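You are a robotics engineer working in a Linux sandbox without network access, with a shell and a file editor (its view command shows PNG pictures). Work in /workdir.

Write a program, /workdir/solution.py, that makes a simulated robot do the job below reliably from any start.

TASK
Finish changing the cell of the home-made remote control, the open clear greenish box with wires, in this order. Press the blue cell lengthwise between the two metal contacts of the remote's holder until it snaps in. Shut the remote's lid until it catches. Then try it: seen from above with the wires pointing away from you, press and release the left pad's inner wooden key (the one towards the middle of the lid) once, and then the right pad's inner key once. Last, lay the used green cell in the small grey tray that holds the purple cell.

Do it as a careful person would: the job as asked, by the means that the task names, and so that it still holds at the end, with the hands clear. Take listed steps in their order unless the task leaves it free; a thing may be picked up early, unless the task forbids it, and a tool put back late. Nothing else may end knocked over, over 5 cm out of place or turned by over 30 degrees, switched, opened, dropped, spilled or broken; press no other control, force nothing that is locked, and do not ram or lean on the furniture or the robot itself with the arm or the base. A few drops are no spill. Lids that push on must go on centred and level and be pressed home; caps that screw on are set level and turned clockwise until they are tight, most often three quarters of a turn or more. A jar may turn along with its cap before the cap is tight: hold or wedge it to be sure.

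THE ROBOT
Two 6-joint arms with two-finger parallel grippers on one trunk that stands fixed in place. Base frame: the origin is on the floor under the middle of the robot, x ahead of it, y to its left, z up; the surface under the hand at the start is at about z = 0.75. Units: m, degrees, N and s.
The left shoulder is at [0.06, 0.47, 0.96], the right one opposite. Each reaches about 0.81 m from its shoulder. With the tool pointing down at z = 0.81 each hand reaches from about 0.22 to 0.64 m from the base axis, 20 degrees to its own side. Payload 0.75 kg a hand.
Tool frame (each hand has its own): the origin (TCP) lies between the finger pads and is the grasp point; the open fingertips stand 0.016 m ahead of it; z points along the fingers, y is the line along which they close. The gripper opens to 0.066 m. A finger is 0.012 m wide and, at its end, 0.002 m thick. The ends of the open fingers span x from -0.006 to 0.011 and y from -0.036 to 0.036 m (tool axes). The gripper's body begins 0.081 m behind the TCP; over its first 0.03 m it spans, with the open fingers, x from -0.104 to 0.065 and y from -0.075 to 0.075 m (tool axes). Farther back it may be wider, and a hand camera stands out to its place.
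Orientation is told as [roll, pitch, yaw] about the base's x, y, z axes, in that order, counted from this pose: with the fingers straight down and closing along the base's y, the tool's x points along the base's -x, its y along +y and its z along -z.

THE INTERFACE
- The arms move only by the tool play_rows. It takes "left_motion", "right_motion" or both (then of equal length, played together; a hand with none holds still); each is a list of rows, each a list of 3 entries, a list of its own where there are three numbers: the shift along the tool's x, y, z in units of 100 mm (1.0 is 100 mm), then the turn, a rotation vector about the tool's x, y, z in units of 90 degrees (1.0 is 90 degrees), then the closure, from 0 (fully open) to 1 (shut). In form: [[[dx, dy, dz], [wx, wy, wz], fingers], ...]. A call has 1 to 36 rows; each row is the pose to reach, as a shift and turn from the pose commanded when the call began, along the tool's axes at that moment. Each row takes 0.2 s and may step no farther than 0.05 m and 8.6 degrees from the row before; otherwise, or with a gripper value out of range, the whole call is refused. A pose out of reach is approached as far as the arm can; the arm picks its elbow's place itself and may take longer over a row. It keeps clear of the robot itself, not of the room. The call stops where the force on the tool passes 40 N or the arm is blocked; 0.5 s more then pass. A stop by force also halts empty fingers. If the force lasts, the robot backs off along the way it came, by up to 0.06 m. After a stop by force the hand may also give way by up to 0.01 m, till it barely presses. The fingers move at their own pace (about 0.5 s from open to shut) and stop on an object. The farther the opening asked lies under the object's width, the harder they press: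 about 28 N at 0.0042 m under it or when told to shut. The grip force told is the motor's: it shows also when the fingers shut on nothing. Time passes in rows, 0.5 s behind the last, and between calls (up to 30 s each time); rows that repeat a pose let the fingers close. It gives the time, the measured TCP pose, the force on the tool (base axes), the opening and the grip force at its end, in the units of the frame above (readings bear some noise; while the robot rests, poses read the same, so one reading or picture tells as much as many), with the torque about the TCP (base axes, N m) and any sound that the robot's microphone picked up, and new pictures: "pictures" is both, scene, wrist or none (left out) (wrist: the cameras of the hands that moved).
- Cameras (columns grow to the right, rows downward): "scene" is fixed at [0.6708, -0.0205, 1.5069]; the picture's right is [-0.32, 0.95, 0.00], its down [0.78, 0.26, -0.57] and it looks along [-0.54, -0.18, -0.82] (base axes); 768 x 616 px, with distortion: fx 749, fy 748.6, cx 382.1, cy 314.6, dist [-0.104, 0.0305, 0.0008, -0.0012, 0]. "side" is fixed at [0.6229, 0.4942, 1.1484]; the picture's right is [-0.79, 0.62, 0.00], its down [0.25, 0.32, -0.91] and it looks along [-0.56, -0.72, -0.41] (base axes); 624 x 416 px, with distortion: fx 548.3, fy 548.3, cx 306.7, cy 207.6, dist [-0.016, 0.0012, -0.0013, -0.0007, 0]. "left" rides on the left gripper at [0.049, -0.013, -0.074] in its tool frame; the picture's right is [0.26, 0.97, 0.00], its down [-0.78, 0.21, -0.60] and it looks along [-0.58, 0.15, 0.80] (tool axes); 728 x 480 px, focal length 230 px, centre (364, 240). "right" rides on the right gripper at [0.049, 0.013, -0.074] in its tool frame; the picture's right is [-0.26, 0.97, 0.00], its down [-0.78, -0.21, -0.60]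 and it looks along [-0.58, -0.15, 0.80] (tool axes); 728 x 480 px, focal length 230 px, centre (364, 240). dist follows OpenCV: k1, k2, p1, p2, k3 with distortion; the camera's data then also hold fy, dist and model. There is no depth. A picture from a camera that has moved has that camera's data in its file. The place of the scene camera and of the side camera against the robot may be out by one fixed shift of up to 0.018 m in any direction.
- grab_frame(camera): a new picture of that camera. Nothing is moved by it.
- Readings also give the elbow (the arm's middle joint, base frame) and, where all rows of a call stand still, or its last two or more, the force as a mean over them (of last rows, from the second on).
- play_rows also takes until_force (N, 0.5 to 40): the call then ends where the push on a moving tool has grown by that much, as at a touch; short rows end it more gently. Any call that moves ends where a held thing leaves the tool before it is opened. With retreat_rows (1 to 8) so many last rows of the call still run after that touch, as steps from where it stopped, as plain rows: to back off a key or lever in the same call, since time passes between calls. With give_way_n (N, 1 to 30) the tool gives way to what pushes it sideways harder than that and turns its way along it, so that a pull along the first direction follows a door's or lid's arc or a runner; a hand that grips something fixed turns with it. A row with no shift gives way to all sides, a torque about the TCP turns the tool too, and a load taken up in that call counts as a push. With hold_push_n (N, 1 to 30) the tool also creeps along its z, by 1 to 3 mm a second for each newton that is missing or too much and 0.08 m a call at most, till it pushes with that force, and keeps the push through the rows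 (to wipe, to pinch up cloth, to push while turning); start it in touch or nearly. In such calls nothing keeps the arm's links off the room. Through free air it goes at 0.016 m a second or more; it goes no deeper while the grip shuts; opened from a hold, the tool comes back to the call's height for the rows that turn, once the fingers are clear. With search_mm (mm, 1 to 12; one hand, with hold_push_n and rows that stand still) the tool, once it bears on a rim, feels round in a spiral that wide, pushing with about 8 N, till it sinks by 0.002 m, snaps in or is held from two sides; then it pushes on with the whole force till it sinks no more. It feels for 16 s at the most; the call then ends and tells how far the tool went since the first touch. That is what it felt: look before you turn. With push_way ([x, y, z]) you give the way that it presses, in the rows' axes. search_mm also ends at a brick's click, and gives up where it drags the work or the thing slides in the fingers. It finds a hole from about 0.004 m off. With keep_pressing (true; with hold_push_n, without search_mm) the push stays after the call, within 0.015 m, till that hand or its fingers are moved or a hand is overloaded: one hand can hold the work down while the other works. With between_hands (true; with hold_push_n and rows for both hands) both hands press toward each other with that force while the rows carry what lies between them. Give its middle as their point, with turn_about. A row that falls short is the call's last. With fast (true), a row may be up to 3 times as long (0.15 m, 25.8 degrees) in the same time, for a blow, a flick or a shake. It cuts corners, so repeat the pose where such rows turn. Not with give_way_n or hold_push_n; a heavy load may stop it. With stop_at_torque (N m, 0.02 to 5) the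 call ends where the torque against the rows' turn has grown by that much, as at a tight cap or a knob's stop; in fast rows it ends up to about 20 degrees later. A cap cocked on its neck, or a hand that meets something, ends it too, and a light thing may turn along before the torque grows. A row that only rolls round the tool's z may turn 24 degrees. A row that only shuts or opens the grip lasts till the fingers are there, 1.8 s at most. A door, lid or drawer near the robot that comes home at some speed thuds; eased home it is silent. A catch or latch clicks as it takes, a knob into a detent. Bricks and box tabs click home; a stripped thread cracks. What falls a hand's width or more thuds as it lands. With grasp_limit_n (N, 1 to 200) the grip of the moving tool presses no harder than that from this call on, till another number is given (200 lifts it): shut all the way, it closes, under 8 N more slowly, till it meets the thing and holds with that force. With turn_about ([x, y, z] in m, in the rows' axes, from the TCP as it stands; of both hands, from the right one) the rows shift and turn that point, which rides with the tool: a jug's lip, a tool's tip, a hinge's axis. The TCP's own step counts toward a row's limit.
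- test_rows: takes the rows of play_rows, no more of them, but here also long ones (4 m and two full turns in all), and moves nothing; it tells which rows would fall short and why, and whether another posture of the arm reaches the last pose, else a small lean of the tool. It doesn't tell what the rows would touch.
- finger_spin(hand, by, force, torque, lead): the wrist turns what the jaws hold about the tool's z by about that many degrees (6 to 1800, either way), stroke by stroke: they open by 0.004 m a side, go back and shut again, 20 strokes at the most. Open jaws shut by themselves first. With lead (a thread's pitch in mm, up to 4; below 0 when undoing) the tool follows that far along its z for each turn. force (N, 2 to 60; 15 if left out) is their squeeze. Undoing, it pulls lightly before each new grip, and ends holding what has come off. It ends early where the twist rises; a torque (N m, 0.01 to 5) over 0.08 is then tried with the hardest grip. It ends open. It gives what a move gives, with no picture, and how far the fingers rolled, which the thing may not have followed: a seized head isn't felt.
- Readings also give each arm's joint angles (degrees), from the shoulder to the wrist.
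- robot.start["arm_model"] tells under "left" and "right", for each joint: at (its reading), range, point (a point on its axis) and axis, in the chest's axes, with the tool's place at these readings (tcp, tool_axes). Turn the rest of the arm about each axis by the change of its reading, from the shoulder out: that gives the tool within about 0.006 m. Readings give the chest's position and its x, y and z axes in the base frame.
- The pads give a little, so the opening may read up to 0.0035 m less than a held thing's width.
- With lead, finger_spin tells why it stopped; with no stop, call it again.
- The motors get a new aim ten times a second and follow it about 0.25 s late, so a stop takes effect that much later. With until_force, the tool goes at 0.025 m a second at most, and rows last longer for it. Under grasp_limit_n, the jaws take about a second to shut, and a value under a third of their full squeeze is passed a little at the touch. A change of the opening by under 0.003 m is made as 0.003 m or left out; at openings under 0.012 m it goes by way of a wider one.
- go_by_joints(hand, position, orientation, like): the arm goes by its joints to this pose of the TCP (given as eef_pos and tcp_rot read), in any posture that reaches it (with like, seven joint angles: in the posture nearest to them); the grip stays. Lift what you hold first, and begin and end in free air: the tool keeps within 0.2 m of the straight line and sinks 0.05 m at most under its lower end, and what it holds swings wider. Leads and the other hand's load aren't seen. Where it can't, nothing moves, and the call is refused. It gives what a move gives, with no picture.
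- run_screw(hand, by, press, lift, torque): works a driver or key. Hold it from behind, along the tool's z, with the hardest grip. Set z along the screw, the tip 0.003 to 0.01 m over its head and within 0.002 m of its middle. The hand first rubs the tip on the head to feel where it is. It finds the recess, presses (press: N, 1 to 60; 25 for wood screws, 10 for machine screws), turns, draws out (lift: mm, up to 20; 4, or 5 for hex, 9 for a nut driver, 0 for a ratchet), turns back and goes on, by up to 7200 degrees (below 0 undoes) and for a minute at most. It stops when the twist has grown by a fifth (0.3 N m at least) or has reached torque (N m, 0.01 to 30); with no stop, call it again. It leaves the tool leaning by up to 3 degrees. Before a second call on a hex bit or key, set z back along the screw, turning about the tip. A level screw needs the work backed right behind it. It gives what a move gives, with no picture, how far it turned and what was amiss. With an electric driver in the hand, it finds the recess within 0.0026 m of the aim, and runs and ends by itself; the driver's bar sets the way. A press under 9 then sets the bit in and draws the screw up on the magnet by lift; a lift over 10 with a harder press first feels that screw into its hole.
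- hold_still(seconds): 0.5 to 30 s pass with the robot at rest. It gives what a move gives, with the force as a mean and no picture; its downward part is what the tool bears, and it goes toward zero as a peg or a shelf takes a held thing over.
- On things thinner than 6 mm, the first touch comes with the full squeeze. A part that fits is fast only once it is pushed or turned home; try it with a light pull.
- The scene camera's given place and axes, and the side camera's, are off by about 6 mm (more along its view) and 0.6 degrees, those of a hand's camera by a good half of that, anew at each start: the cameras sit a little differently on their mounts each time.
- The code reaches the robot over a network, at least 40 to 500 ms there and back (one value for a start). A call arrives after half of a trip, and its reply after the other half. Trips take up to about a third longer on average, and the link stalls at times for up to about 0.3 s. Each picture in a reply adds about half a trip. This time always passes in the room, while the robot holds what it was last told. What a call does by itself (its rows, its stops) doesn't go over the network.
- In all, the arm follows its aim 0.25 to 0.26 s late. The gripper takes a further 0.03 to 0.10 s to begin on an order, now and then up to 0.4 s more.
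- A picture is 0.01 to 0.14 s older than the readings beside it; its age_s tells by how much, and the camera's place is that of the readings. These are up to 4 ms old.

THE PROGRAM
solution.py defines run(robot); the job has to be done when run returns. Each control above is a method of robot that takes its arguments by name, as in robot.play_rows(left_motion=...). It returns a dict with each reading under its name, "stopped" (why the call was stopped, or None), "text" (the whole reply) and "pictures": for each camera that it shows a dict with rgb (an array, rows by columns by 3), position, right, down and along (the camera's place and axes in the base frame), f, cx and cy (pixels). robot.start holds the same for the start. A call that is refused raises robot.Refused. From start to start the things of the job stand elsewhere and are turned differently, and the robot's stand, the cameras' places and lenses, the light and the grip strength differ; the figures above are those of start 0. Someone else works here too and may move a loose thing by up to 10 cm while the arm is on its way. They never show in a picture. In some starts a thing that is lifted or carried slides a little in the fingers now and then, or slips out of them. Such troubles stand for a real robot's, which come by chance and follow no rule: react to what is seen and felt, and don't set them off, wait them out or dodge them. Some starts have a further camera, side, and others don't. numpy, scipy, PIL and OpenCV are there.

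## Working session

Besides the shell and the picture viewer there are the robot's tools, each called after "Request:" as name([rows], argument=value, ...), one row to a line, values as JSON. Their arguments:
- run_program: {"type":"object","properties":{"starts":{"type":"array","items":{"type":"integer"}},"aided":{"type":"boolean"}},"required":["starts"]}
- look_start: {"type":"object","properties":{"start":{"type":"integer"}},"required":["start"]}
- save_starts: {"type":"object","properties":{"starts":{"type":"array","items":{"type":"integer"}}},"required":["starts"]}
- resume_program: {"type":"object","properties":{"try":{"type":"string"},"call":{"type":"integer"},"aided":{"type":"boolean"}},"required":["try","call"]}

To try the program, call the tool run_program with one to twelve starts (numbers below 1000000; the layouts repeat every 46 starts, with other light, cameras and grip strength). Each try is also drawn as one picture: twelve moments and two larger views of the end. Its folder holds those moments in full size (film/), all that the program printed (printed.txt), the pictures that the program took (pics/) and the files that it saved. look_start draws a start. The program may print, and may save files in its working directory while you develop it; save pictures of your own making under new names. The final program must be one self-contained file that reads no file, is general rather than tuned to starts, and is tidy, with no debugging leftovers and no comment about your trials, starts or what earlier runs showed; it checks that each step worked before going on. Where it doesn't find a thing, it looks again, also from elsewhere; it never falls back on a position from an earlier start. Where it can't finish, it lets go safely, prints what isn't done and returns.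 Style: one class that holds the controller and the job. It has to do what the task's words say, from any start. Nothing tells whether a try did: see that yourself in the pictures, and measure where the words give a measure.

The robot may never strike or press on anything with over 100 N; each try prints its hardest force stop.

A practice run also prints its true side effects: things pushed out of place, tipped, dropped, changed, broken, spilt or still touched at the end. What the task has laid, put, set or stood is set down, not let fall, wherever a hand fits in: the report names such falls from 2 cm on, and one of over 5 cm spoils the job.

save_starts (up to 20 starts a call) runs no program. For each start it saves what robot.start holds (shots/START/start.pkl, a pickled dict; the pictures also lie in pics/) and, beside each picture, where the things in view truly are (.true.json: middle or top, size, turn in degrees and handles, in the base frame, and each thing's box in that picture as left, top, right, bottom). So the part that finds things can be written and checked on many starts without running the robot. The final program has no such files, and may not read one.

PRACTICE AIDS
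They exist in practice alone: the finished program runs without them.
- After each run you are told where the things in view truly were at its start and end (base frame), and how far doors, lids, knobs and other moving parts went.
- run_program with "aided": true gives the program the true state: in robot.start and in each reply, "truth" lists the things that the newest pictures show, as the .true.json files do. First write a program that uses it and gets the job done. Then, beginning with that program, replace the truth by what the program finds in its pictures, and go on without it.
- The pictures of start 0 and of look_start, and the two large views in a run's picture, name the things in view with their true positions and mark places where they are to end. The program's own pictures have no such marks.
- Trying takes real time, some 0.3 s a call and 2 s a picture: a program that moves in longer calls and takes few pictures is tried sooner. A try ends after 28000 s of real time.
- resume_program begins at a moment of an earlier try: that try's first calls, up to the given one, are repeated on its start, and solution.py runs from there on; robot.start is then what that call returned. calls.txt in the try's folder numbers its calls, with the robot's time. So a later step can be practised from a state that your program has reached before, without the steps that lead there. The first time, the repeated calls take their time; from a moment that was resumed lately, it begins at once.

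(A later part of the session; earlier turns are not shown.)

```bash
cd /workdir && cat src/40_arm.py
```

```text
# ---------------------------------------------------------------- arms

HANDS = ('left', 'right')
DOWN = np.diag([-1.0, 1.0, -1.0])
WRIST_TO_TOOL = np.array([[0, 0, 1.0], [0, 1, 0], [-1, 0, 0]])
FULL_STRETCH, MOST_STRETCH, PRESS_STRETCH, EASY_STRETCH = 0.983, 0.971, 0.961, 0.948
STRETCH_STEP, MOST_ROLL = 0.0022, 2.95
STIFFNESS = np.array([250.0, 246.0, 700.0, 115.0, 115.0, 115.0])
# How far friction keeps each joint behind its command, as the joint's angle grows and as it falls.
LAG = np.radians([[-0.15, 0.4, 0.1, -0.2, -0.25, -0.2], [0.15, 2.5, 0.8, 0.2, 0.15, 0.2]])
SHOULDER, INWARD = np.eye(6)[1], np.array([0, -0.5, 1, 0, -0.5, 0])


def tool_pose(position, angles):
    pose = rigid(position)
    pose[:3, :3] = Rotation.from_euler('xyz', angles, degrees=True).as_matrix() @ DOWN
    return pose


def wrist_of(arm, pose):
    return pose[:3, 3] - arm.hand * pose[:3, 2] - arm.shoulder


def stretch(arm, pose):
    return norm(wrist_of(arm, pose)) / (arm.upper + arm.fore) + arm.caution


def joints_of(arm, pose):
    """Waist, shoulder, elbow and the three wrist angles for a tool pose."""
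    x, y, z = wrist_of(arm, pose)
    bend = np.arccos(np.clip((x * x + y * y + z * z - arm.upper ** 2 - arm.fore ** 2) / (2 * arm.upper * arm.fore), -1, 1))
    waist = np.arctan2(y, x)
    pitch = np.arctan2(-z, np.hypot(x, y)) - np.arctan2(arm.fore * np.sin(bend), arm.upper + arm.fore * np.cos(bend))
    w = (rigid(turn=(0, 0, waist)) @ rigid(turn=(0, pitch + bend, 0)))[:3, :3].T @ pose[:3, :3] @ WRIST_TO_TOOL.T
    return np.array([waist, pitch, bend, np.arctan2(w[1, 0], -w[2, 0]), np.arccos(w[0, 0]), np.arctan2(w[0, 1], w[0, 2])])


def pose_of(arm, q):
    pose = rigid(arm.shoulder, (0, 0, q[0])) @ rigid(turn=(0, q[1], 0)) @ rigid((arm.upper, 0, 0), (0, q[2], 0))
    pose = pose @ rigid((arm.fore, 0, 0), (q[3], 0, 0)) @ rigid(turn=(0, q[4], 0)) @ rigid((arm.hand, 0, 0), (q[5], 0, 0))
    pose[:3, :3] = pose[:3, :3] @ WRIST_TO_TOOL
    return pose


def give_of(arm, q, force):
    """How far the joints must be commanded past q for the fingertips to push with this force."""
    tip = carry(pose_of(arm, q), TIP)
    jacobian = np.array([carry(pose_of(arm, q + 1e-5 * step), TIP) - tip for step in np.eye(6)]) / 1e-5
    return jacobian @ force / STIFFNESS


def leaned(arm, pose, most=MOST_STRETCH, least=0.0, about=TIP):
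    """The pose, leaned about a point of the tool till the arm's stretch lies between least and most."""
    about = carry(pose, about)
    for _ in range(14):
        excess = stretch(arm, pose) - np.clip(stretch(arm, pose), least, most)
        if abs(excess) < 1e-6:
            break
        pose = turned(pose, np.clip(3 * excess, -0.08, 0.08) * unit(np.cross(pose[:3, 2], wrist_of(arm, pose))), about)
    return pose


def reachable(arm, pose, most=EASY_STRETCH, about=TIP):
    """The pose, leaned and rolled back as far as the arm needs."""
    pose = leaned(arm, pose, most, about=about)
    roll = joints_of(arm, pose)[5]
    allowed = roll if abs(roll) < MOST_ROLL else np.copysign(MOST_ROLL, joints_of(arm, arm.at)[5])
    return pose @ rigid(turn=(0, 0, allowed - roll))


def tip_at(point, across, along=(0, 0, -1)):
    """The tool pose with its fingertips at point, pointing along, and with its camera on the side across."""
    return frame(point, along, across) @ rigid(-TIP)


def way_between(arm, start, goal, pace):
    """Poses along the straight way, with the wrist's roll kept inside its range."""
    roll = joints_of(arm, start)[5], joints_of(arm, goal)[5]
    count = int(max(norm(goal[:3, 3] - start[:3, 3]) / pace, abs(roll[1] - roll[0]) / 0.11,
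                    norm(rotvec(inv(start) @ goal)) / 0.11)) + 1
    most = max(MOST_STRETCH, stretch(arm, start), stretch(arm, goal)) + 1e-6
    poses = []
    for share in np.arange(1, count + 1) / count:
        between = start + share * (goal - start)
        pose = leaned(arm, frame(between[:3, 3], between[:3, 2], (-1, 0, 0)), most)
        poses.append(pose @ rigid(turn=(0, 0, roll[0] + share * (roll[1] - roll[0]) - joints_of(arm, pose)[5])))
    return poses


def way_through(arm, start, goals, pace):
    poses = [start]
    for goal in goals:
        poses += way_between(arm, poses[-1], goal, pace)
    return poses[1:]


def joint_way(arm, start, end, pace):
    """Poses on the way from one set of joint angles to another."""
    count = int(max(norm(pose_of(arm, end)[:3, 3] - pose_of(arm, start)[:3, 3]) / pace, np.abs(end - start).max() / 0.1)) + 1
    return [pose_of(arm, start + share * (end - start)) for share in np.arange(1, count + 1) / count]


def fine_way(arm, start, goal, span, pace, slack=0.002):
    """A short way that ends with the shoulder going down and the elbow opening, since the hand lands surely only then.

    For that the tool leans a little, if the stretch is near span already. A rise of the shoulder up to slack is left out.
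    """
    onward = min(stretch(arm, start) + STRETCH_STEP, FULL_STRETCH)
    span = onward if abs(span - onward) < 0.012 else span
    start, end = joints_of(arm, start), joints_of(arm, leaned(arm, goal, span, span))
    if end[1] > start[1] - slack:
        return joint_way(arm, start, np.where(SHOULDER, np.maximum(start, end), end), pace)
    above = end - 0.014 * SHOULDER + 0.012 * INWARD
    return joint_way(arm, start, above, pace) + joint_way(arm, above, end, pace / 2)


def lag_of(arm):
    """How far the joints trail their command; what exceeds the elbow's friction is only noise in the command's reach."""
    lag = joints_of(arm, arm.at) - joints_of(arm, arm.aim)
    return lag + (np.clip(lag[2], *arm.lag[:, 2]) - lag[2]) * INWARD


def aims_for(arm, poses):
    """Joint commands that take the tool through the poses, each joint led by the lag that it shows in its direction.

    Also gives how far each joint has gone since it last turned back.
    """
    q, lag = joints_of(arm, arm.at), lag_of(arm)
    travel, aims = np.zeros(6), []
    for pose in poses:
        step = joints_of(arm, pose) - q
        wanted = np.where(np.abs(step) > 6e-4, np.where(step > 0, *arm.lag), lag)
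        if abs(wanted[1] - lag[1]) > 0.015:
            aims.append(q - wanted)
        travel = np.where(travel * step > 0, travel + step, step)
        q, lag = q + step, wanted
        aims.append(q - lag)
    return aims, travel
```

```bash
cd /workdir && sed -n 1,350p src/60_job.py
```

```text
# ---------------------------------------------------------------- the controller and the job

NAMES = {'remote': 'the remote', 'tray': 'the tray', 'blue': 'the blue cell', 'green': 'the green cell'}
OUTLOOKS = ((0.36, 0.13, 0), (0.5, 0.14, 0), (0.42, 0.2, 150), (0.34, 0.03, -80))
TRIES = 9


class CellChange:
    """Changes the remote's cell. A step that meets a setback raises RuntimeError and is begun anew."""

    def __init__(self, robot):
        self.robot = robot
        self.arms = []
        start = robot.start
        for name in HANDS:
            model = start['arm_model'][name]
            shoulder, elbow, wrist, tcp = (np.array(model['point'] + [model['tcp']]) + start['chest position'])[[1, 3, 5, 7]]
            mount = inv(view_of(start['pictures'][name]).pose) @ tool_pose(start[name + '_eef_pos'], start[name + '_tcp_rot'])
            self.arms.append(SimpleNamespace(
                name=name, side=np.sign(shoulder[1]), shoulder=shoulder, upper=norm(elbow - shoulder), fore=norm(wrist - elbow),
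                hand=norm(tcp - wrist), told_mount=mount, mount=mount, lag=LAG.copy(), caution=0.0, closure=0.0, parked=False,
                held=None))
        self.outlooks = [(camera, None) for camera in ('scene', 'side') if camera in start['pictures']]
        self.outlooks += [(arm, tool_pose((x, y * arm.side, 0.97), (0, 0, yaw * arm.side)))
                          for x, y, yaw in OUTLOOKS for arm in self.arms]
        self.next_outlook = {name: cycle(self.outlooks) for name in NAMES}
        self.places, self.rests, self.missing = {}, {}, set(NAMES)
        self.lid, self.loaded, self.highest_release = LID_OPEN, False, 0.0202
        self.heard, self.heard_before = '', {}
        self.read(start)

    # ------------------------------------------------------------ moving

    def read(self, reply):
        for arm in self.arms:
            arm.at = tool_pose(reply[arm.name + '_eef_pos'], reply[arm.name + '_tcp_rot'])
            arm.opening, arm.joints = reply[arm.name + '_opening'], list(reply[arm.name + '_joint angles'])
        self.heard += reply.get('heard') or ''
        return reply

    def take_over(self, arm):
        """Makes the commanded pose, from which rows are counted, a known one."""
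        for _ in range(4):
            arm.aim = arm.at
            angles = Rotation.from_matrix(arm.at[:3, :3] @ DOWN).as_euler('xyz', degrees=True)
            reply = self.robot.go_by_joints(hand=arm.name, position=arm.at[:3, 3].tolist(), orientation=angles.tolist(),
                                            like=arm.joints)
            if not self.read(reply)['stopped']:
                return

    def play(self, arm, aims, gap=None, fast=False):
        """Commands these poses one after the other, with the fingers gap apart; gives why that was stopped, if it was.

        Near full stretch the joints' friction alone can read as the limit force; an arm stopped there is stretched less later.
        """
        if gap is not None:
            arm.closure = float(np.clip(1 - gap / OPEN_GAP, 0, 1))
        aims, arm.parked = list(aims), False
        while aims:
            rows, last, back = [], arm.aim, inv(arm.aim)
            while aims and len(rows) < 36 and norm(rotvec(back @ last)) < 2.8:
                step = inv(last) @ aims[0]
                parts = np.ceil(max(norm(step[:3, 3]) / 0.045, norm(rotvec(step)) / 0.14) / (3 if fast else 1))
                last = aims.pop(0) if parts <= 1 else last @ rigid(step[:3, 3] / parts, rotvec(step) / parts)
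                row = back @ last
                rows.append([(row[:3, 3] * 10).tolist(), (rotvec(row) * 2 / np.pi).tolist(), arm.closure])
            arm.aim = last
            reply = self.read(self.robot.play_rows(**{arm.name + '_motion': rows}, pictures='none', fast=fast))
            if reply['stopped'] or any('out of reach' in key for key in reply):
                self.take_over(arm)
            if 'force' in (reply['stopped'] or '') and stretch(arm, arm.at) > PRESS_STRETCH:
                arm.caution = min(arm.caution + 0.005, 0.015)
            if reply['stopped'] and (arm.held or 'left the tool' not in reply['stopped']):
                return reply['stopped']
        return None

    def move(self, arm, *goals, pace=0.03, gap=None):
        self.follow(arm, way_through(arm, arm.at, goals, pace), gap)

    def follow(self, arm, poses, gap=None, second_try=False):
        """Takes the tool through the poses and learns from where it lands how far its joints lag.

        A move that is stopped by force near full stretch is taken up once more.
        """
        aims, travel = aims_for(arm, poses)
        stopped = self.play(arm, [pose_of(arm, q) for q in aims + aims[-1:]], gap)
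        if stopped and 'force' in stopped and stretch(arm, arm.at) > 0.9 and not second_try:
            reached = np.argmin([norm(joints_of(arm, pose) - joints_of(arm, arm.at)) for pose in poses])
            return self.follow(arm, way_between(arm, arm.at, poses[reached], 0.005) + poses[reached + 1:], gap, True)
        if stopped:
            raise RuntimeError(f'the {arm.name} arm was stopped ({stopped})')
        ways = (travel < 0).astype(int), np.arange(6)
        miss = joints_of(arm, arm.at) - joints_of(arm, arm.aim) - arm.lag[ways]
        arm.lag[ways] += 0.5 * np.clip(miss - miss[2] * INWARD, -0.01, 0.01) * (np.abs(travel) > 0.01)
        arm.lag = np.clip(arm.lag, LAG - 0.01, LAG + 0.01)

    def set_gap(self, arm, gap):
        self.play(arm, [arm.aim] * 3, gap)

    def rise(self, arm, height):
        """Draws the hand back along its fingers till their tips are this high over the table."""
        missing = TABLE + height - carry(arm.at, TIP)[2]
        if missing > 0.006:
            goal = arm.at @ rigid((0, 0, missing / arm.at[2, 2]))
            self.move(arm, leaned(arm, goal, max(EASY_STRETCH, stretch(arm, arm.at) - 0.4 * missing)), pace=0.012)

    def park(self, arm):
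        if not arm.parked:
            self.rise(arm, HOVER)
            self.move(arm, tool_pose((0.3, 0.42 * arm.side, 1.0), (0, 0, 0)), pace=0.04, gap=OPEN_GAP)
            arm.parked = True

    def travel(self, arm, goal, gap=None):
        """Goes to a pose clear of the remote's lid, with the other arm out of the way; a held cell is watched on the way."""
        for other in self.arms:
            if other is not arm:
                self.park(other)
        self.rise(arm, CARRY_HEIGHT if arm.held else min(HOVER, carry(goal, TIP)[2] - TABLE))
        goals = route(arm, goal, max(gap or 0, arm.opening), self.obstacles(), self.lid_middle())
        if not arm.held:
            return self.move(arm, *goals, gap=gap)
        poses = way_through(arm, arm.at, goals, 0.018)
        for first in range(0, len(poses), 6):
            if first:
                self.look(arm)
            self.move(arm, *poses[first:first + 6], pace=0.02)

    def lid_middle(self):
        return carry(self.places.get('remote', np.eye(4)), lid_point(self.lid, 0.04, 0))

    def obstacles(self):
        if 'remote' not in self.places:
            return PLATFORM
        return np.vstack([PLATFORM, carry(self.places['remote'], np.vstack([BOX_POINTS, carry(lid_pose(self.lid), LID_POINTS)]))])

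    def approach(self, arm, name, goal, lifts, tolerance, gap=None):
        """Closes in on a thing by stages and looks again at each; goal(lift) is the tool's pose by its latest place.

        The tolerance is along the tool's axes.
        """
        stage = 0
        for _ in range(len(lifts) + 7):
            span = stretch(arm, goal(0))
            if abs(joints_of(arm, goal(0))[5]) > MOST_ROLL:
                raise RuntimeError(f'the wrist cannot turn far enough for {NAMES[name]}')
            if stage == 0:
                span -= len(lifts) * STRETCH_STEP
                self.travel(arm, leaned(arm, goal(lifts[0]), span, span), gap)
            else:
                self.follow(arm, fine_way(arm, arm.at, goal(lifts[stage]), span, 0.008))
            self.track(arm, name)
            miss = carry(inv(arm.at) @ goal(lifts[stage]), TIP) - TIP
            if norm(miss) > 0.01 + lifts[stage] / 4:
                stage = 0
            elif stage + 1 < len(lifts):
                stage += 1
            elif all(np.abs(miss) < tolerance):
                return
            else:
                tolerance = 1.4 * tolerance
        raise RuntimeError(f'the hand did not settle at {NAMES[name]}')

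    def push(self, arm, contact, force, shove=0):
        """Goes on to the pose contact, presses the remote with a force and comes back in one call; gives what was heard.

        A shove along the holder is added once the force bears.
        """
        down = fine_way(arm, arm.at, contact, stretch(arm, arm.at), 0.004)
        bottom = joints_of(arm, down[-1])
        back = joint_way(arm, bottom, joints_of(arm, arm.at) - 0.02 * SHOULDER, 0.008)
        aims, turn = aims_for(arm, down + back)[0], len(aims_for(arm, down)[0])
        shares = ((0, 0.25), (0, 0.5), (0, 0.75), (0.3, 1), (0.6, 1), (1, 1), (1, 1), (1, 1), (0.3, 0.5))
        loads = [self.places['remote'][:3, :3] @ (along * shove, 0, -onto * force) for along, onto in shares]
        aims[turn:turn] = [aims[turn - 1] + give_of(arm, bottom, load) for load in loads]
        earlier = len(self.heard)
        if self.play(arm, [pose_of(arm, q) for q in aims + aims[-1:]]):
            self.move(arm, back[-1], pace=0.008)
        return self.heard[earlier:]

    def rock(self, arm, poses, force):
        """Braces a finger in the first pose, goes through the others under a force and lifts the hand off at once."""
        down = joint_way(arm, joints_of(arm, arm.at), joints_of(arm, poses[0]), 0.004)
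        aims, landed = aims_for(arm, down + poses[1:])[0], len(aims_for(arm, down)[0])
        give = give_of(arm, joints_of(arm, poses[-1]), -force * self.places['remote'][:3, 2])
        aims[landed:] = [aims[landed - 1] + share * give for share in (0.5, 1, 1, 1)] + [q + give for q in aims[landed:]]
        self.play(arm, [pose_of(arm, q) for q in aims + aims[-1:]])
        lifted = np.where(SHOULDER, joints_of(arm, arm.at) - arm.lag[1] - 0.04, joints_of(arm, arm.aim))
        self.play(arm, [pose_of(arm, lifted)] * 2, fast=True)

    # ------------------------------------------------------------ looking

    def grab(self, camera):
        return view_of(self.robot.grab_frame(camera=camera)['pictures'][camera])

    def look(self, arm):
        """A picture of the hand's camera; it also tells how a held cell lies in the fingers now."""
        view = arm.view = self.grab(arm.name)
        arm.at = view.tool = view.pose @ arm.told_mount
        view.pose = view.tool @ inv(arm.mount)
        mask_fingers(view, arm.mount, arm.opening)
        if arm.held:
            self.check_grip(arm, view)
            mask_out(view, cell_outline(view, arm.mount @ arm.held.cell)[0])
        return view

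    def calibrate(self, arm):
        """Finds how the camera sits on the hand by looking at the fingers against a wall."""
        gaps = (OPEN_GAP, 0.03)
        for pitch, yaw in ((-55, 0), (-65, 35), (-45, -25)):
            self.move(arm, tool_pose((0.45, 0.3 * arm.side, 1.05), (0, pitch, yaw * arm.side)), pace=0.04)
            views = []
            for gap in gaps:
                self.set_gap(arm, gap)
                views.append(self.grab(arm.name))
            mount, share = fit_mount(views, gaps, arm.told_mount)
            if share > 0.75:
                arm.mount = mount
                return

    def find(self, view, name):
        """Seeks a thing in a picture, first where it was; notes its place and tells whether it was found."""
        known = None if name in self.missing else self.places[name]
        place = self.find_cell(view, name, known) if name in HUES else self.find_model(view, name, known, self.lid)[0]
        if place is not None:
            self.places[name] = place
            self.missing.discard(name)
        return place is not None

    def find_cell(self, view, colour, known):
        if known is None:
            return next(iter(cells_in(view, colour)), None)
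        level = level_cell(known[:3, 3], known[:3, 0] * (1, 1, 0))
        place, share, visible = fit_cell([view], colour, level, (0.004, 0.004, 0.007, 0.06, 0.1))
        if share < 0.75 or visible < 0.3:
            others = [other for other in cells_in(view, colour) if norm(other[:3, 3] - known[:3, 3]) < 0.15]
            if others:
                place = others[0]
            elif share < 0.3 or visible < 0.3 or not has_colour(view, place, colour):
                return None
        return level_cell(place[:3, 3], place[:3, 0] * np.sign(place[:3, 0] @ known[:3, 0]))

    def find_model(self, view, name, known, lid):
        """The pose of the tray, or of the remote with its lid open so far, and how well that suits the picture."""
        def rated(place, score):
            if name == 'tray':
                score += 0.17 if has_colour(view, place @ rigid(PURPLE_AT), 'purple') else -0.17
                score -= max(0, norm(place[:2, 2]) - 0.1)
            return place, score * (abs(place[2, 3] - TABLE) < 0.06 and place[2, 2] > 0.7)

        models = TRAYS if name == 'tray' else [remote_model(lid)]
        if name == 'remote' and lid > LID_AJAR:
            view = without_cell(view, 'blue')
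        near = [] if known is None else [
            rated(*align(view, model, known, [0.006] * 3 + [0.03] * 3, (0.003, 0.0015, 0.0007))) for model in models]
        found = [(place, score + 0.1) for place, score in near]
        if not any(score > 0.55 for _, score in near):
            if near and name == 'tray':
                known = frame(known[:3, 3], (0, 0, 1), known[:3, 0])
            guesses = [rigid(shift) @ known for shift in lattice([-16, 0, 16], [-16, 0, 16], [0]) if near]
            found += [search(view, model, guesses, rated) for model in models]
        place, score = max(found, key=lambda one: one[1] * (not near or norm(one[0][:3, 3] - known[:3, 3]) < 0.14))
        return (place if score > 0.48 else None), score

    def track(self, arm, name):
        if not self.find(self.look(arm), name):
            self.missing.add(name)
            raise RuntimeError(f'{NAMES[name]} is not where it was')
        return self.places[name]

    def survey(self, name):
        """Seeks a thing from one outlook after another, going on where the last search for it left off."""
        for camera, pose in islice(self.next_outlook[name], len(self.outlooks)):
            if pose is None:
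                for arm in self.arms:
                    self.park(arm)
            else:
                self.travel(camera, reachable(camera, pose), OPEN_GAP)
            if self.find(self.grab(camera) if pose is None else self.look(camera), name):
                return
        raise RuntimeError(f'{NAMES[name]} was not found')

    def handiest(self, name, points, across=(1, 0, 0)):
        """The arm that works most easily at these points of a thing, and the side for its camera: across or opposite."""
        def poses(side):
            return [self.places[name] @ tip_at(point, side) for point in points]

        def twist(side):
            rolls = [abs(joints_of(arm, leaned(arm, pose))[5]) for pose in poses(side)]
            return max(rolls) + 0.15 * norm(rotvec(inv(arm.at) @ poses(side)[0]))

        arm = min(self.arms, key=lambda arm: 0.1 * arm.parked + max(
            stretch(arm, pose) + overreach(arm, pose) for pose in poses(across)))
        return arm, min(np.outer((1, -1), across), key=twist)

    def hover(self, arm, name, across):
        """Looks at a thing from above, with the camera on the side across."""
        point = (*(self.places[name][:2, 3] + 0.015 * across[:2]), TABLE + HOVER)
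        self.travel(arm, reachable(arm, tip_at(point, across)), OPEN_GAP)
        return self.track(arm, name)

    def inspect(self, name):
        """Finds a thing if its place is not known, and takes a close look at it, past the lid; gives the arm that looked."""
        if name in self.missing:
            self.survey(name)
        for _ in range(3):
            arm, side = self.handiest(name, [(0, 0, 0)])
            before = self.places[name]
            across = before[:3, :3] @ side
            if name == 'blue':
                away = (before[:3, 3] - self.lid_middle()) * (1, 1, 0)
                across = unit(away) if norm(away) < 0.11 else across
            if norm(self.hover(arm, name, across)[:3, 3] - before[:3, 3]) < 0.045:
                break
        self.next_outlook[name] = cycle(self.outlooks)
        return arm

    def find_plus_end(self, arm):
        """Lets the blue cell's x axis point to its plus end; looks from more sides while that is in doubt."""
        across, lead = arm.at[:3, 0], groove_lead(arm.view, self.places['blue'])
        for turn in (0.9, -0.9, 2.0, -2.0):
            if abs(lead) < 0.1:
                place = self.hover(arm, 'blue', carry(rigid(turn=(0, 0, turn)), across))
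                lead += groove_lead(arm.view, place)
        self.places['blue'] = self.places['blue'] @ rigid(turn=(0, 0, np.pi * (lead < 0)))

    # ------------------------------------------------------------ handling a cell

    def check_grip(self, arm, view):
        """Makes sure that the cell is still held well, and measures how it lies between the fingers."""
        held = arm.held
        if not 0.009 < arm.opening < 0.0145:
            self.give_up_cell(arm)
            raise RuntimeError(f'{NAMES[held.colour]} has left the fingers')
        cell, share, _ = fit_cell([view], held.colour, view.tool @ held.taken, (0.003, 0.0007, 0.0015, 0.06, 0.01))
        if share < 0.7:
            cell, share, _ = fit_cell([view], held.colour, view.tool @ held.cell, (0.008, 0.0007, 0.004, 0.2, 0.01),
                                      (16, 12, 8, 5, 3, 2))
            held.taken = inv(view.tool) @ cell if share > 0.7 else held.taken
        if share > 0.5:
            held.cell = inv(view.tool) @ cell
        slide = inv(held.first) @ held.cell
        if held.firm and (share < 0.35 or abs(slide[2, 0]) > 0.2 or slide[2, 3] < -0.004):
            held.firm = False
            raise RuntimeError(f'{NAMES[held.colour]} has slid in the fingers')

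    def give_up_cell(self, arm):
        place = arm.at @ arm.held.cell
        self.places[arm.held.colour], arm.held = level_cell(place[:3, 3], place[:3, 0]), None

    def awkwardness(self, places, gap, grips=GRIPS):
```

```bash
cd /workdir && sed -n 350,814p src/60_job.py
```

```text
    def awkwardness(self, places, gap, grips=GRIPS):
        """For each arm and each grip, how awkward it is on a cell at the best of these places."""
        obstacles = self.obstacles()
        return np.array([[min(easiest_roll(arm, place, grip, gap, obstacles)[0] for place in places) for grip in grips]
                         for arm in self.arms])

    def pick_gap(self, colour):
        """How far the fingers open for a cell: less where it lies in the remote."""
        inside = colour == 'blue' and all(np.abs((inv(self.places['remote']) @ self.places[colour])[:2, 3]) < mm(50, 38))
        return BERTHS['remote'].gap if inside else PICK_GAP

    def pick(self, colour, costs):
        """Takes a cell with the arm and the grip that cost least; gives the arm.

        For a cell that lies in the remote the hand steers by the remote, which shows better.
        """
        index, choice = np.unravel_index(costs.argmin(), costs.shape)
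        arm, grip, planned, gap = self.arms[index], GRIPS[choice], self.places[colour], self.pick_gap(colour)
        roll = easiest_roll(arm, planned, grip, gap, self.obstacles())[1]
        guide, within = colour, np.eye(4)
        if gap < PICK_GAP:
            guide, within, grip = 'remote', self.measure_cell(self.inspect('remote')), rigid(mm(0, 0, 0.9)) @ grip

        def goal(lift):
            place = self.places[guide] @ within
            if norm(place[:3, 3] - planned[:3, 3]) > 0.045 or place[:3, 0] @ planned[:3, 0] < 0.9:
                raise RuntimeError(f'{NAMES[colour]} has moved')
            return leaned(arm, holding(place, rigid((0, 0, lift)) @ grip, roll))

        self.approach(arm, guide, goal, (0.1, 0.05, 0.02, 0), mm(6, 3, 1.8) if guide == colour else mm(4, 1.5, 1.5), gap)
        cell = inv(arm.view.tool) @ self.places[guide] @ within
        cell = level_cell(cell[:3, 3] * (1, 0, 1), cell[:3, 0] * (1, 0, 1), (0, 0, -1))
        self.set_gap(arm, 0)
        arm.held = SimpleNamespace(colour=colour, cell=cell, taken=cell, first=cell, firm=True)
        if guide == colour:
            self.rests[colour] = self.draw_from_under_lid(arm) @ self.places[colour]
        elif not self.comes_free(arm):
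            self.leave_in_remote(arm)
            raise RuntimeError('the cell sticks in the holder')
        self.rise(arm, CARRY_HEIGHT)
        self.look(arm)
        return arm

    def draw_from_under_lid(self, arm):
        """Carries the held cell low over the table till the open lid no longer hangs over it; gives that shift."""
        remote = self.places['remote']
        x, y, _ = carry(inv(remote) @ arm.at @ arm.held.cell, lattice(range(-24, 25, 8), [0], [0])).T
        depths = y[(abs(x) < 0.062) & (y < HINGE[1]) & (self.lid == LID_OPEN)] + LID_SHADOW
        shift = rigid(-depths.max(initial=0) * remote[:3, 1])
        if depths.max(initial=0) > 0.003:
            self.move(arm, rigid((0, 0, 0.006)) @ shift @ arm.at, pace=0.008)
        return shift

    def comes_free(self, arm):
        """Lifts the hand a little out of the remote; if that comes along, it is set down again. Tells whether it stayed."""
        start, place = arm.at, self.places['remote']
        self.move(arm, leaned(arm, start @ rigid((0, 0, -0.013)), stretch(arm, start)), pace=0.004)
        self.places['remote'] = rigid((0, 0, 0.005)) @ place
        if self.find(self.look(arm), 'remote') and carry(inv(place) @ self.places['remote'], SEAT)[2] < SEAT[2] + 0.005:
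            return True
        self.places['remote'] = place
        self.move(arm, start, pace=0.004)
        return False

    def leave_in_remote(self, arm):
        """Lets go of the cell. Fingers that clasp the holder open wider; those that jam in it shut and try a little higher."""
        self.give_up_cell(arm)
        self.loaded = True
        for left in range(5, -1, -1):
            gap = max(LOOSE_GAP, arm.opening + LEAST_CHANGE)
            self.set_gap(arm, gap)
            if arm.opening > gap + 0.001:
                self.set_gap(arm, arm.opening + LEAST_CHANGE)
            if self.comes_free(arm) or not left:
                break
            self.set_gap(arm, 0)
            self.move(arm, leaned(arm, arm.at @ rigid((0, 0, -0.003)), stretch(arm, arm.at)), pace=0.004)
        self.rise(arm, 0.05)

    def let_go(self, arm, gap):
        self.give_up_cell(arm)
        self.set_gap(arm, gap)
        self.move(arm, leaned(arm, arm.at @ rigid((0, 0, -0.008)), stretch(arm, arm.at)), pace=0.004)
        self.rise(arm, 0.05)

    def lower(self, arm, name, shift=np.eye(4)):
        """Brings the held cell to its berth in the remote or the tray, shifted so in its own frame."""
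        berth, obstacles, grip = BERTHS[name], self.obstacles(), inv(arm.held.cell)
        (cost, roll), target = min(((easiest_roll(arm, self.places[name] @ place, grip, berth.gap, obstacles), place @ shift)
                                    for place in berth.places), key=lambda one: one[0])
        spare = max(0, berth.floor - fingertips(holding(target, grip, roll), arm.opening)[:, 2].min())

        def goal(lift):
            aside = rigid(np.multiply(berth.lead, lift > 0.02) + np.array([0, 0, spare]))
            pose = self.places[name] @ aside @ holding(target, rigid((0, 0, lift)) @ inv(arm.held.cell), roll)
            if lift < 0.02 and strain(arm, pose) > cost + 25:
                raise RuntimeError(f'{NAMES[name]} has moved out of reach for this grip')
            return leaned(arm, pose, about=arm.held.cell[:3, 3])

        self.approach(arm, name, goal, berth.lifts, berth.tolerance)

    def insert(self, arm):
        """Feels for a contact with the dipped end of the held cell, then levels the cell and leaves it between the contacts.

        The end nearer to the shoulder is dipped, so that levelling takes the arm outward.
        """
        higher = 0.0005
        for leeway in mm(1.9, 2.3, 2.7, 3.1, 3.6, 4.5):
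            way = np.sign(carry(inv(self.places['remote']), arm.shoulder)[0])
            self.lower(arm, 'remote', rigid((-way * 0.005, 0, higher), (0, way * DIP, 0)))
            grip = arm.held.cell
            cell = met = self.feel_for_contact(arm, grip, way)
            past = way * (met[0, 3] - SEAT[0]) - 0.0012
            if abs(past) > leeway:
                higher -= 0.0013 * np.sign(past)
                continue
            for again in range(3):
                guided = cell[2, 3] - over_rails(inv(self.places['remote']) @ arm.at, arm.opening) < GUIDED_HEIGHT
                slide = way * 0.0025 if guided else met[0, 3] - way * 0.0005 - cell[0, 3]
                cell = self.shift_cell(arm, grip, slide, LAID_HEIGHT, cell[2, 0] + way * 0.015)
                room = over_rails(inv(self.places['remote']) @ arm.at, arm.opening)
                spare, beyond = min(cell[2, 3] - LAID_HEIGHT, room), way * (cell[0, 3] - met[0, 3])
                laid = spare < 0.0018 or (again and cell[2, 3] < met[2, 3] - 0.0015)
                aside = abs(cell[1, 3] - SEAT[1])
                if abs(cell[2, 0]) < 0.06 and room > -0.001 and laid and aside < 0.003 and -0.0025 < beyond < 0.0008:
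                    break
            if spare < 0.0045 and aside < 0.0035 and -0.0027 < beyond < leeway / 2:
                if cell[2, 3] < self.highest_release:
                    return self.leave_in_remote(arm)
                self.highest_release += 0.0008
                raise RuntimeError('the blue cell sits too high in the fingers to be let go')
        raise RuntimeError('the blue cell did not go between the contacts')

    def feel_for_contact(self, arm, grip, way):
        """Swings the held cell along the holder by steps till the remote stops it or goes along; gives its pose there."""
        cell = first = inv(self.places['remote']) @ arm.at @ grip
        step = gained = 0.0035
        while gained > 0.4 * step and way * (cell[0, 3] - SEAT[0]) < 0.006:
            before, cell = cell, self.shift_cell(arm, grip, way * step, first[2, 3], -way * step / arm.hand)
            gained = way * (cell[0, 3] - before[0, 3])
        return cell

    def shift_cell(self, arm, grip, slide, height, turn):
        """Slides the held cell along the holder, lowers it to a height and turns it; gives its new pose in the remote."""
        hand = inv(self.places['remote']) @ arm.at
        middle = carry(hand, grip[:3, 3])
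        goal = rigid((slide, 0.6 * (SEAT[1] - middle[1]), 0)) @ turned(hand, (0, turn, 0), middle)
        drop = min(middle[2] - height, over_rails(goal, arm.opening))
        goal = self.places['remote'] @ rigid((0, 0, -drop)) @ goal
        span = np.clip(stretch(arm, goal), stretch(arm, arm.at), FULL_STRETCH)
        self.follow(arm, fine_way(arm, arm.at, goal, span, 0.0015, np.inf))
        return inv(self.track(arm, 'remote')) @ arm.at @ grip

    def free_spot(self, first, second):
        """A bare place on the table that both arms reach well; the first one looks for it."""
        outlook = tool_pose((0.31, 0.07 * first.side + 0.05 * second.side, 1.0), (0, 0, 0))
        self.travel(first, reachable(first, outlook), OPEN_GAP)
        points, seen, taken = bare_table(self.look(first))
        room = cKDTree(np.vstack([points[taken | ~seen], self.obstacles()])[:, :2]).query(points[:, :2])[0]
        far = np.max([norm(points[:, :2] - arm.shoulder[:2], axis=1) for arm in (first, second)], axis=0)
        cost = (np.maximum(0, 0.055 - room) / 0.01) ** 2 + (np.maximum(0, far - 0.54) / 0.03) ** 2
        cost += (np.maximum(0, 0.3 - points[:, 0]) / 0.02) ** 2 + norm(points - outlook[:3, 3], axis=1)
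        return points[cost.argmin()]

    def set_down(self, arm, place):
        """Lays the held cell on the table."""
        grip = inv(arm.held.cell if arm.held.firm else arm.held.first)
        roll = easiest_roll(arm, place, grip, PICK_GAP, self.obstacles())[1]
        above, near, down = (reachable(arm, rigid((0, 0, lift)) @ holding(place, grip, roll), MOST_STRETCH)
                             for lift in (CARRY_HEIGHT, 0.012, -0.003))
        self.travel(arm, above)
        self.look(arm)
        self.move(arm, near, pace=0.008)
        self.play(arm, [pose_of(arm, q) for q in aims_for(arm, way_between(arm, arm.at, down, 0.003) + [down])[0]])
        self.let_go(arm, PICK_GAP)

    def fetch(self, colour, name):
        """Takes up a cell with a grip that suits its berth too; where none does, it is laid down in between. Gives the arm."""
        berths = [self.places[name] @ place for place in BERTHS[name].places]
        here = self.awkwardness([self.places[colour]], self.pick_gap(colour))
        there = self.awkwardness(berths, BERTHS[name].gap)
        if (here + there).min() > here.min() + there.min() + 2.5:
            first, second = self.arms[here.min(1).argmin()], self.arms[there.min(1).argmin()]
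            spot = self.free_spot(first, second)
            swing = np.subtract(*(np.arctan2(*(point - second.shoulder)[1::-1]) for point in (spot, berths[0][:3, 3])))
            axis = carry(rigid(turn=(0, 0, swing)), berths[0][:3, 0] * (1, 1, 0))
            spot = level_cell((*spot[:2], self.places[colour][2, 3]), axis)
            self.set_down(self.pick(colour, here + self.awkwardness([spot], PICK_GAP)), spot)
            here = self.awkwardness([self.places[colour]], PICK_GAP)
        return self.pick(colour, here + there)

    def cell_in(self, arm, colour, name):
        """The cell's pose in the frame of the remote or the tray, both taken from the hand's last picture."""
        if not self.find(arm.view, colour):
            self.missing.add(colour)
            self.loaded &= colour != 'blue'
            raise RuntimeError(f'{NAMES[colour]} is not in {NAMES[name]}')
        return inv(self.places[name]) @ self.places[colour]

    # ------------------------------------------------------------ making room

    def clear_leads(self, name):
        """Looks at the remote or the tray and takes off the leads that lie in the way; gives the arm that looked."""
        for aside in (*CLEARINGS[name].asides, None):
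            arm = self.inspect(name)
            crossings = leads_over(arm.view, self.places[name], CLEARINGS[name].ridges)
            if len(crossings) < 2 or aside is None:
                return arm
            self.pull_lead(name, crossings, aside)

    def pull_lead(self, name, crossings, aside):
        """Pinches a lead between its crossings and leaves it at a place beside the thing, on the side where it lay."""
        clearing = CLEARINGS[name]
        middle = (crossings.min(0) + crossings.max(0)) / 2
        way = unit(middle - clearing.source)
        across = np.cross((0, 0, 1), way)
        spread = max(np.ptp(crossings @ across), clearing.least_spread)
        widest = min(spread + 0.022, clearing.gap)
        grip = (middle - clearing.inward * spread * way) * (1, 1, 0) + (0, 0, clearing.height)
        aside = aside * (np.sign(middle[0]), 1, 1)
        arm, side = self.handiest(name, [grip, aside], across)

        def goal(lift, gap=widest):
            pose = leaned(arm, self.places[name] @ tip_at(grip + (0, 0, lift), side))
            low = fingertips(inv(self.places[name]) @ pose, gap)[:, 2].min()
            return rigid((clearing.height + lift - low) * self.places[name][:3, 2]) @ pose

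        for higher in mm(0, 1.5):
            self.approach(arm, name, goal, mm(60, 30, 12, 0) + higher, mm(4, 4, 1), widest)
            for gap in np.linspace(widest, 0.008, 4)[1:]:
                self.follow(arm, fine_way(arm, arm.at, goal(higher, gap), stretch(arm, arm.at), 0.004), gap)
            self.set_gap(arm, 0)
            shift, pinch = (self.places[name][:3, :3] @ (aside - grip)) * (1, 1, 0), arm.at
            free = name == 'tray' or self.comes_free(arm)
            if free:
                self.move(arm, *(leaned(arm, rigid(share * shift + (0, 0, lift)) @ pinch)
                                 for share, lift in ((0, 0.02), (0.3, 0.035), (0.8, 0.035), (1, 0.008))), pace=0.006)
            self.set_gap(arm, 0.02)
            self.rise(arm, HOVER)
            if free:
                return

    def uncover_cell(self):
        """Looks at the blue cell, and draws the remote forward while its lid is in the way; gives the arm that looked."""
        for left in range(2, -1, -1):
            arm, cell = self.inspect('blue'), self.places['blue']
            under = self.pick_gap('blue') == PICK_GAP and norm((cell[:3, 3] - self.lid_middle())[:2]) < 0.07
            if not (left and under and self.awkwardness([cell], PICK_GAP).min() > 3):
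                return arm
            arm, side = self.handiest('remote', [SEAT])

            def goal(lift, ahead=0.0):
                return leaned(arm, self.places['remote'] @ tip_at(SEAT + (0, ahead, lift - 0.003), side))

            self.approach(arm, 'remote', goal, (0.06, 0.03, 0.012, 0), mm(5, 3, 2), 0)
            self.move(arm, goal(0, 0.035), goal(0, 0.03), pace=0.004)
            self.rise(arm, HOVER)
            self.inspect('remote')

    # ------------------------------------------------------------ the steps of the job

    def load_cell(self):
        arm = self.clear_leads('remote')
        if not self.loaded and 'snap' not in self.heard:
            self.find_plus_end(self.uncover_cell())
            arm = self.fetch('blue', 'remote')
            self.insert(arm)
        for force in (12, 17, 22, 22, 25, 25, None):
            if 'snap' in self.heard:
                return
            cell = self.measure_cell(arm)
            if not on_holder(cell) or not force or (force > 22 and is_seated(cell)):
                break
            arm = self.press_cell(cell, force)
        if not is_seated(cell):
            self.loaded = False
            raise RuntimeError('the blue cell did not snap in' if on_holder(cell) else 'the blue cell lies askew on the holder')

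    def measure_cell(self, arm):
        """The blue cell's pose in the remote, from two pictures taken side by side."""
        views, side = [], (np.sign(self.places['remote'][:3, 0] @ arm.at[:3, 0]), 0, 0)
        for aside in mm(4, 54):
            pose = self.places['remote'] @ frame(SEAT + (0, aside, 0), (0, 0, -1), side) @ rigid(-IN_SIGHT)
            self.travel(arm, reachable(arm, pose, about=IN_SIGHT), 0 if views else 0.025)
            place = self.track(arm, 'remote')
            views.append(SimpleNamespace(**{**vars(arm.view), 'pose': inv(place) @ arm.view.pose}))
            if len(views) == 1:
                cell = self.cell_in(arm, 'blue', 'remote')
        sight = cell[:3, 3] - views[0].pose[:3, 3]
        cell[:3, 3] += sight * (SEAT[2] + 0.004 - cell[2, 3]) / sight[2]
        return fit_cell(views, 'blue', cell, (0.003, 0.003, 0.006, 0.2, 0.05))[0]

    def press_cell(self, cell, force):
        """Presses the cell down with the fingers a little apart, towards its raised end; gives the arm.

        An end that lies on top of a contact is shoved off it.
        """
        slope = cell[2, 0] * np.sign(cell[0, 0])
        seat = rigid(SEAT + (np.clip(0.2 * slope, -0.014, 0.014), 0, 0))
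        grips = [rigid((0, 0, GRIP_DEPTH + 0.006)) @ grip for grip in GRIPS if abs(carry(grip, TIP)[0]) < 0.005]
        costs = self.awkwardness([self.places['remote'] @ seat], PRESS_GAP, grips)
        costs += [[0.5 * arm.parked + 0.1 * norm(rotvec(inv(arm.at) @ self.places['remote'] @ grip)) for grip in grips]
                  for arm in self.arms]
        index, choice = np.unravel_index(costs.argmin(), costs.shape)
        arm, grip = self.arms[index], grips[choice]
        roll = easiest_roll(arm, self.places['remote'] @ seat, grip, PRESS_GAP, self.obstacles())[1]

        def goal(lift):
            return leaned(arm, self.places['remote'] @ rigid((0, 0, lift)) @ holding(seat, grip, roll), PRESS_STRETCH)

        self.approach(arm, 'remote', goal, (0.035, 0.022, 0.013), mm(4, 1.5, 4), PRESS_GAP)
        self.push(arm, goal(0), force, -np.sign(slope) * (force + 6) * (abs(slope) > 0.13))
        return arm

    def shut_lid(self):
        if self.lid == LID_OPEN:
            self.clear_leads('remote')
        else:
            self.gauge_lid()
        arm, side = self.handiest('remote', [lid_point(LID_OPEN, 0.06, 0.01), CATCH])
        if self.lid == LID_OPEN:
            self.raise_lid(arm, side)
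        if self.lid > 0.1:
            self.swing_lid(arm, side)
        for force in (10, 16, 22):
            heard = self.press_lid(arm, side, force)
            self.lid = 0.0
            if 'click' in heard:
                self.rise(arm, 0.06)
                self.track(arm, 'remote')
                return
        raise RuntimeError('the lid did not catch')

    def gauge_lid(self):
        """Looks from above how far a lid that was moved stands open."""
        place, (arm, side) = self.places['remote'], self.handiest('remote', [(0, 0, 0)])
        self.travel(arm, reachable(arm, tip_at((*place[:2, 3], TABLE + HOVER), place[:3, :3] @ side)), OPEN_GAP)
        view = self.look(arm)
        self.lid = max(LID_STAGES, key=lambda lid: self.find_model(view, 'remote', place, lid)[1])
        self.inspect('remote')

    def raise_lid(self, arm, side):
        """Stands the lid up between both fingers, since a push from behind would only slide the light remote along."""
        end = self.places['remote'] @ lid_pose(np.radians(80)) @ tip_at(HINGE + mm(2, 36, 3), side, (0, -1, 0))
        hand = inv(self.places['remote']) @ leaned(arm, end, PRESS_STRETCH)
        forward = hand[:3, 1] * np.sign(hand[1, 1])

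        def straddle(angle, lift=0.0):
            inner, outer = lid_point(angle, 0.036, 0.002), lid_point(angle, LID_DEPTH, LID_THICKNESS)
            gap = (inner - outer) @ forward
            point = inner - gap / 2 * forward - lift * hand[:3, 2] + 0.008 * hand[0, 2] * np.array([1, 0, 0])
            return leaned(arm, self.places['remote'] @ tip_at(point, hand[:3, 0], hand[:3, 2])), max(gap, LID_THICKNESS) + 0.004

        self.approach(arm, 'remote', lambda lift: straddle(LID_OPEN, lift)[0], (0.065, 0.035, 0), mm(4, 5, 5), 0.052)
        for angle in np.linspace(LID_OPEN, np.arctan2(-hand[2, 2], -hand[1, 2]), 6):
            pose, gap = straddle(angle)
            self.move(arm, pose, pace=0.004, gap=gap)
        self.lid = LID_STAGES[-1]
        self.set_gap(arm, 0.035)
        self.rise(arm, HOVER)

    def swing_lid(self, arm, side):
        """Pushes the lid along its arc with the shut fingers."""
        def behind(angle, lift=0.0):
            point = lid_point(np.radians(angle), 0.06, 0.01) + (0, 0, lift)
            return leaned(arm, self.places['remote'] @ tip_at(point, side), PRESS_STRETCH)

        start = self.track(arm, 'remote')
        self.move(arm, behind(135, 0.055), gap=0)
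        self.move(arm, behind(135), pace=0.012)
        for first, last in ((125, 75), (68, 45), (38, 14)):
            self.move(arm, *(behind(angle) for angle in np.linspace(first, last, 5)), pace=0.006)
            self.lid = np.radians(last)
            if norm(self.track(arm, 'remote')[:3, 3] - start[:3, 3]) > 0.02:
                self.lid = LID_OPEN
                raise RuntimeError('the remote slid along instead of shutting')
        self.lid = np.radians(5)

    def press_lid(self, arm, side, force):
        """Presses the lid over its catch with the shut fingers; gives what was heard."""
        def goal(lift):
            pose = leaned(arm, self.places['remote'] @ tip_at(CATCH + (0, 0, lift), side), PRESS_STRETCH)
            return rigid(carry(pose, TIP) - lowest_tip(pose, 0)) @ pose

        self.approach(arm, 'remote', goal, (0.04, 0.022, 0.011), mm(2.5, 2.5, 5), 0)
        return self.push(arm, goal(0), force)

    def try_key(self, pad):
        """Presses a pad's inner key, never again once it has clicked.

        The arm's tremor would switch the key twice, so one finger is braced on the lid and the other rocked onto the key.
        """
        earlier = self.heard_before.setdefault(pad, len(self.heard))
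        if 'click' in self.heard[earlier:]:
            return
        if 'remote' in self.missing:
            self.inspect('remote')
        arm, planned = self.handiest('remote', list(INNER_KEYS.values()))[0], self.places['remote']
        gap, poses = easiest_rocking(arm, planned, INNER_KEYS[pad])

        def goal(lift):
            if norm(self.places['remote'][:3, 3] - planned[:3, 3]) > 0.02:
                raise RuntimeError('the remote has moved')
            return self.places['remote'] @ rigid((0, 0, lift)) @ poses[0]

        self.approach(arm, 'remote', goal, (0.03, 0.009), mm(2.5, 2.5, 3), gap)
        if 'click' not in self.heard[earlier:]:
            self.rock(arm, [self.places['remote'] @ pose for pose in poses], 10)
        if 'click' not in self.heard[earlier:]:
            raise RuntimeError('the key did not click')

    def store_cell(self):
        self.clear_leads('tray')
        self.inspect('green')
        arm = self.fetch('green', 'tray')
        self.lower(arm, 'tray')
        self.let_go(arm, LOOSE_GAP)
        self.set_gap(arm, OPEN_GAP)
        self.track(arm, 'tray')
        if any(np.abs(self.cell_in(arm, 'green', 'tray')[:3, 3]) > mm(18, 30, 19)):
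            raise RuntimeError('the green cell does not lie in the tray')

    def prepare(self):
        for arm in self.arms:
            self.take_over(arm)
            self.calibrate(arm)
            self.park(arm)

    def recover(self):
        """Lays down what is still held and lifts the hands."""
        for arm in self.arms:
            if arm.held and arm.opening > 0.009:
                self.set_down(arm, self.rests[arm.held.colour])
            arm.held = None
            self.rise(arm, HOVER)

    def attempt(self, step):
        """Tries a step several times; gives the last setback if it never worked."""
        for again in range(TRIES):
            try:
                if again:
                    self.recover()
                return step()
            except (RuntimeError, ValueError, LookupError, cv2.error, self.robot.Refused) as error:
                setback = str(error)
                print(f'Setback: {setback}.')
        return setback

    def run(self):
        steps = [('get the arms ready', self.prepare),
                 ('press the blue cell into the holder', self.load_cell),
                 ('shut the lid', self.shut_lid),
                 ("press the left pad's inner key", lambda: self.try_key('left')),
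                 ("press the right pad's inner key", lambda: self.try_key('right')),
                 ('lay the green cell in the tray', self.store_cell)]
        while steps and self.attempt(steps[0][1]) is None:
            steps.pop(0)
        self.attempt(self.recover)
        for arm in self.arms:
            self.attempt(lambda: self.park(arm))
        print('Not done: ' + '; '.join(name for name, _ in steps) + '.' if steps else 'The job is done.')


def run(robot):
    CellChange(robot).run()
```

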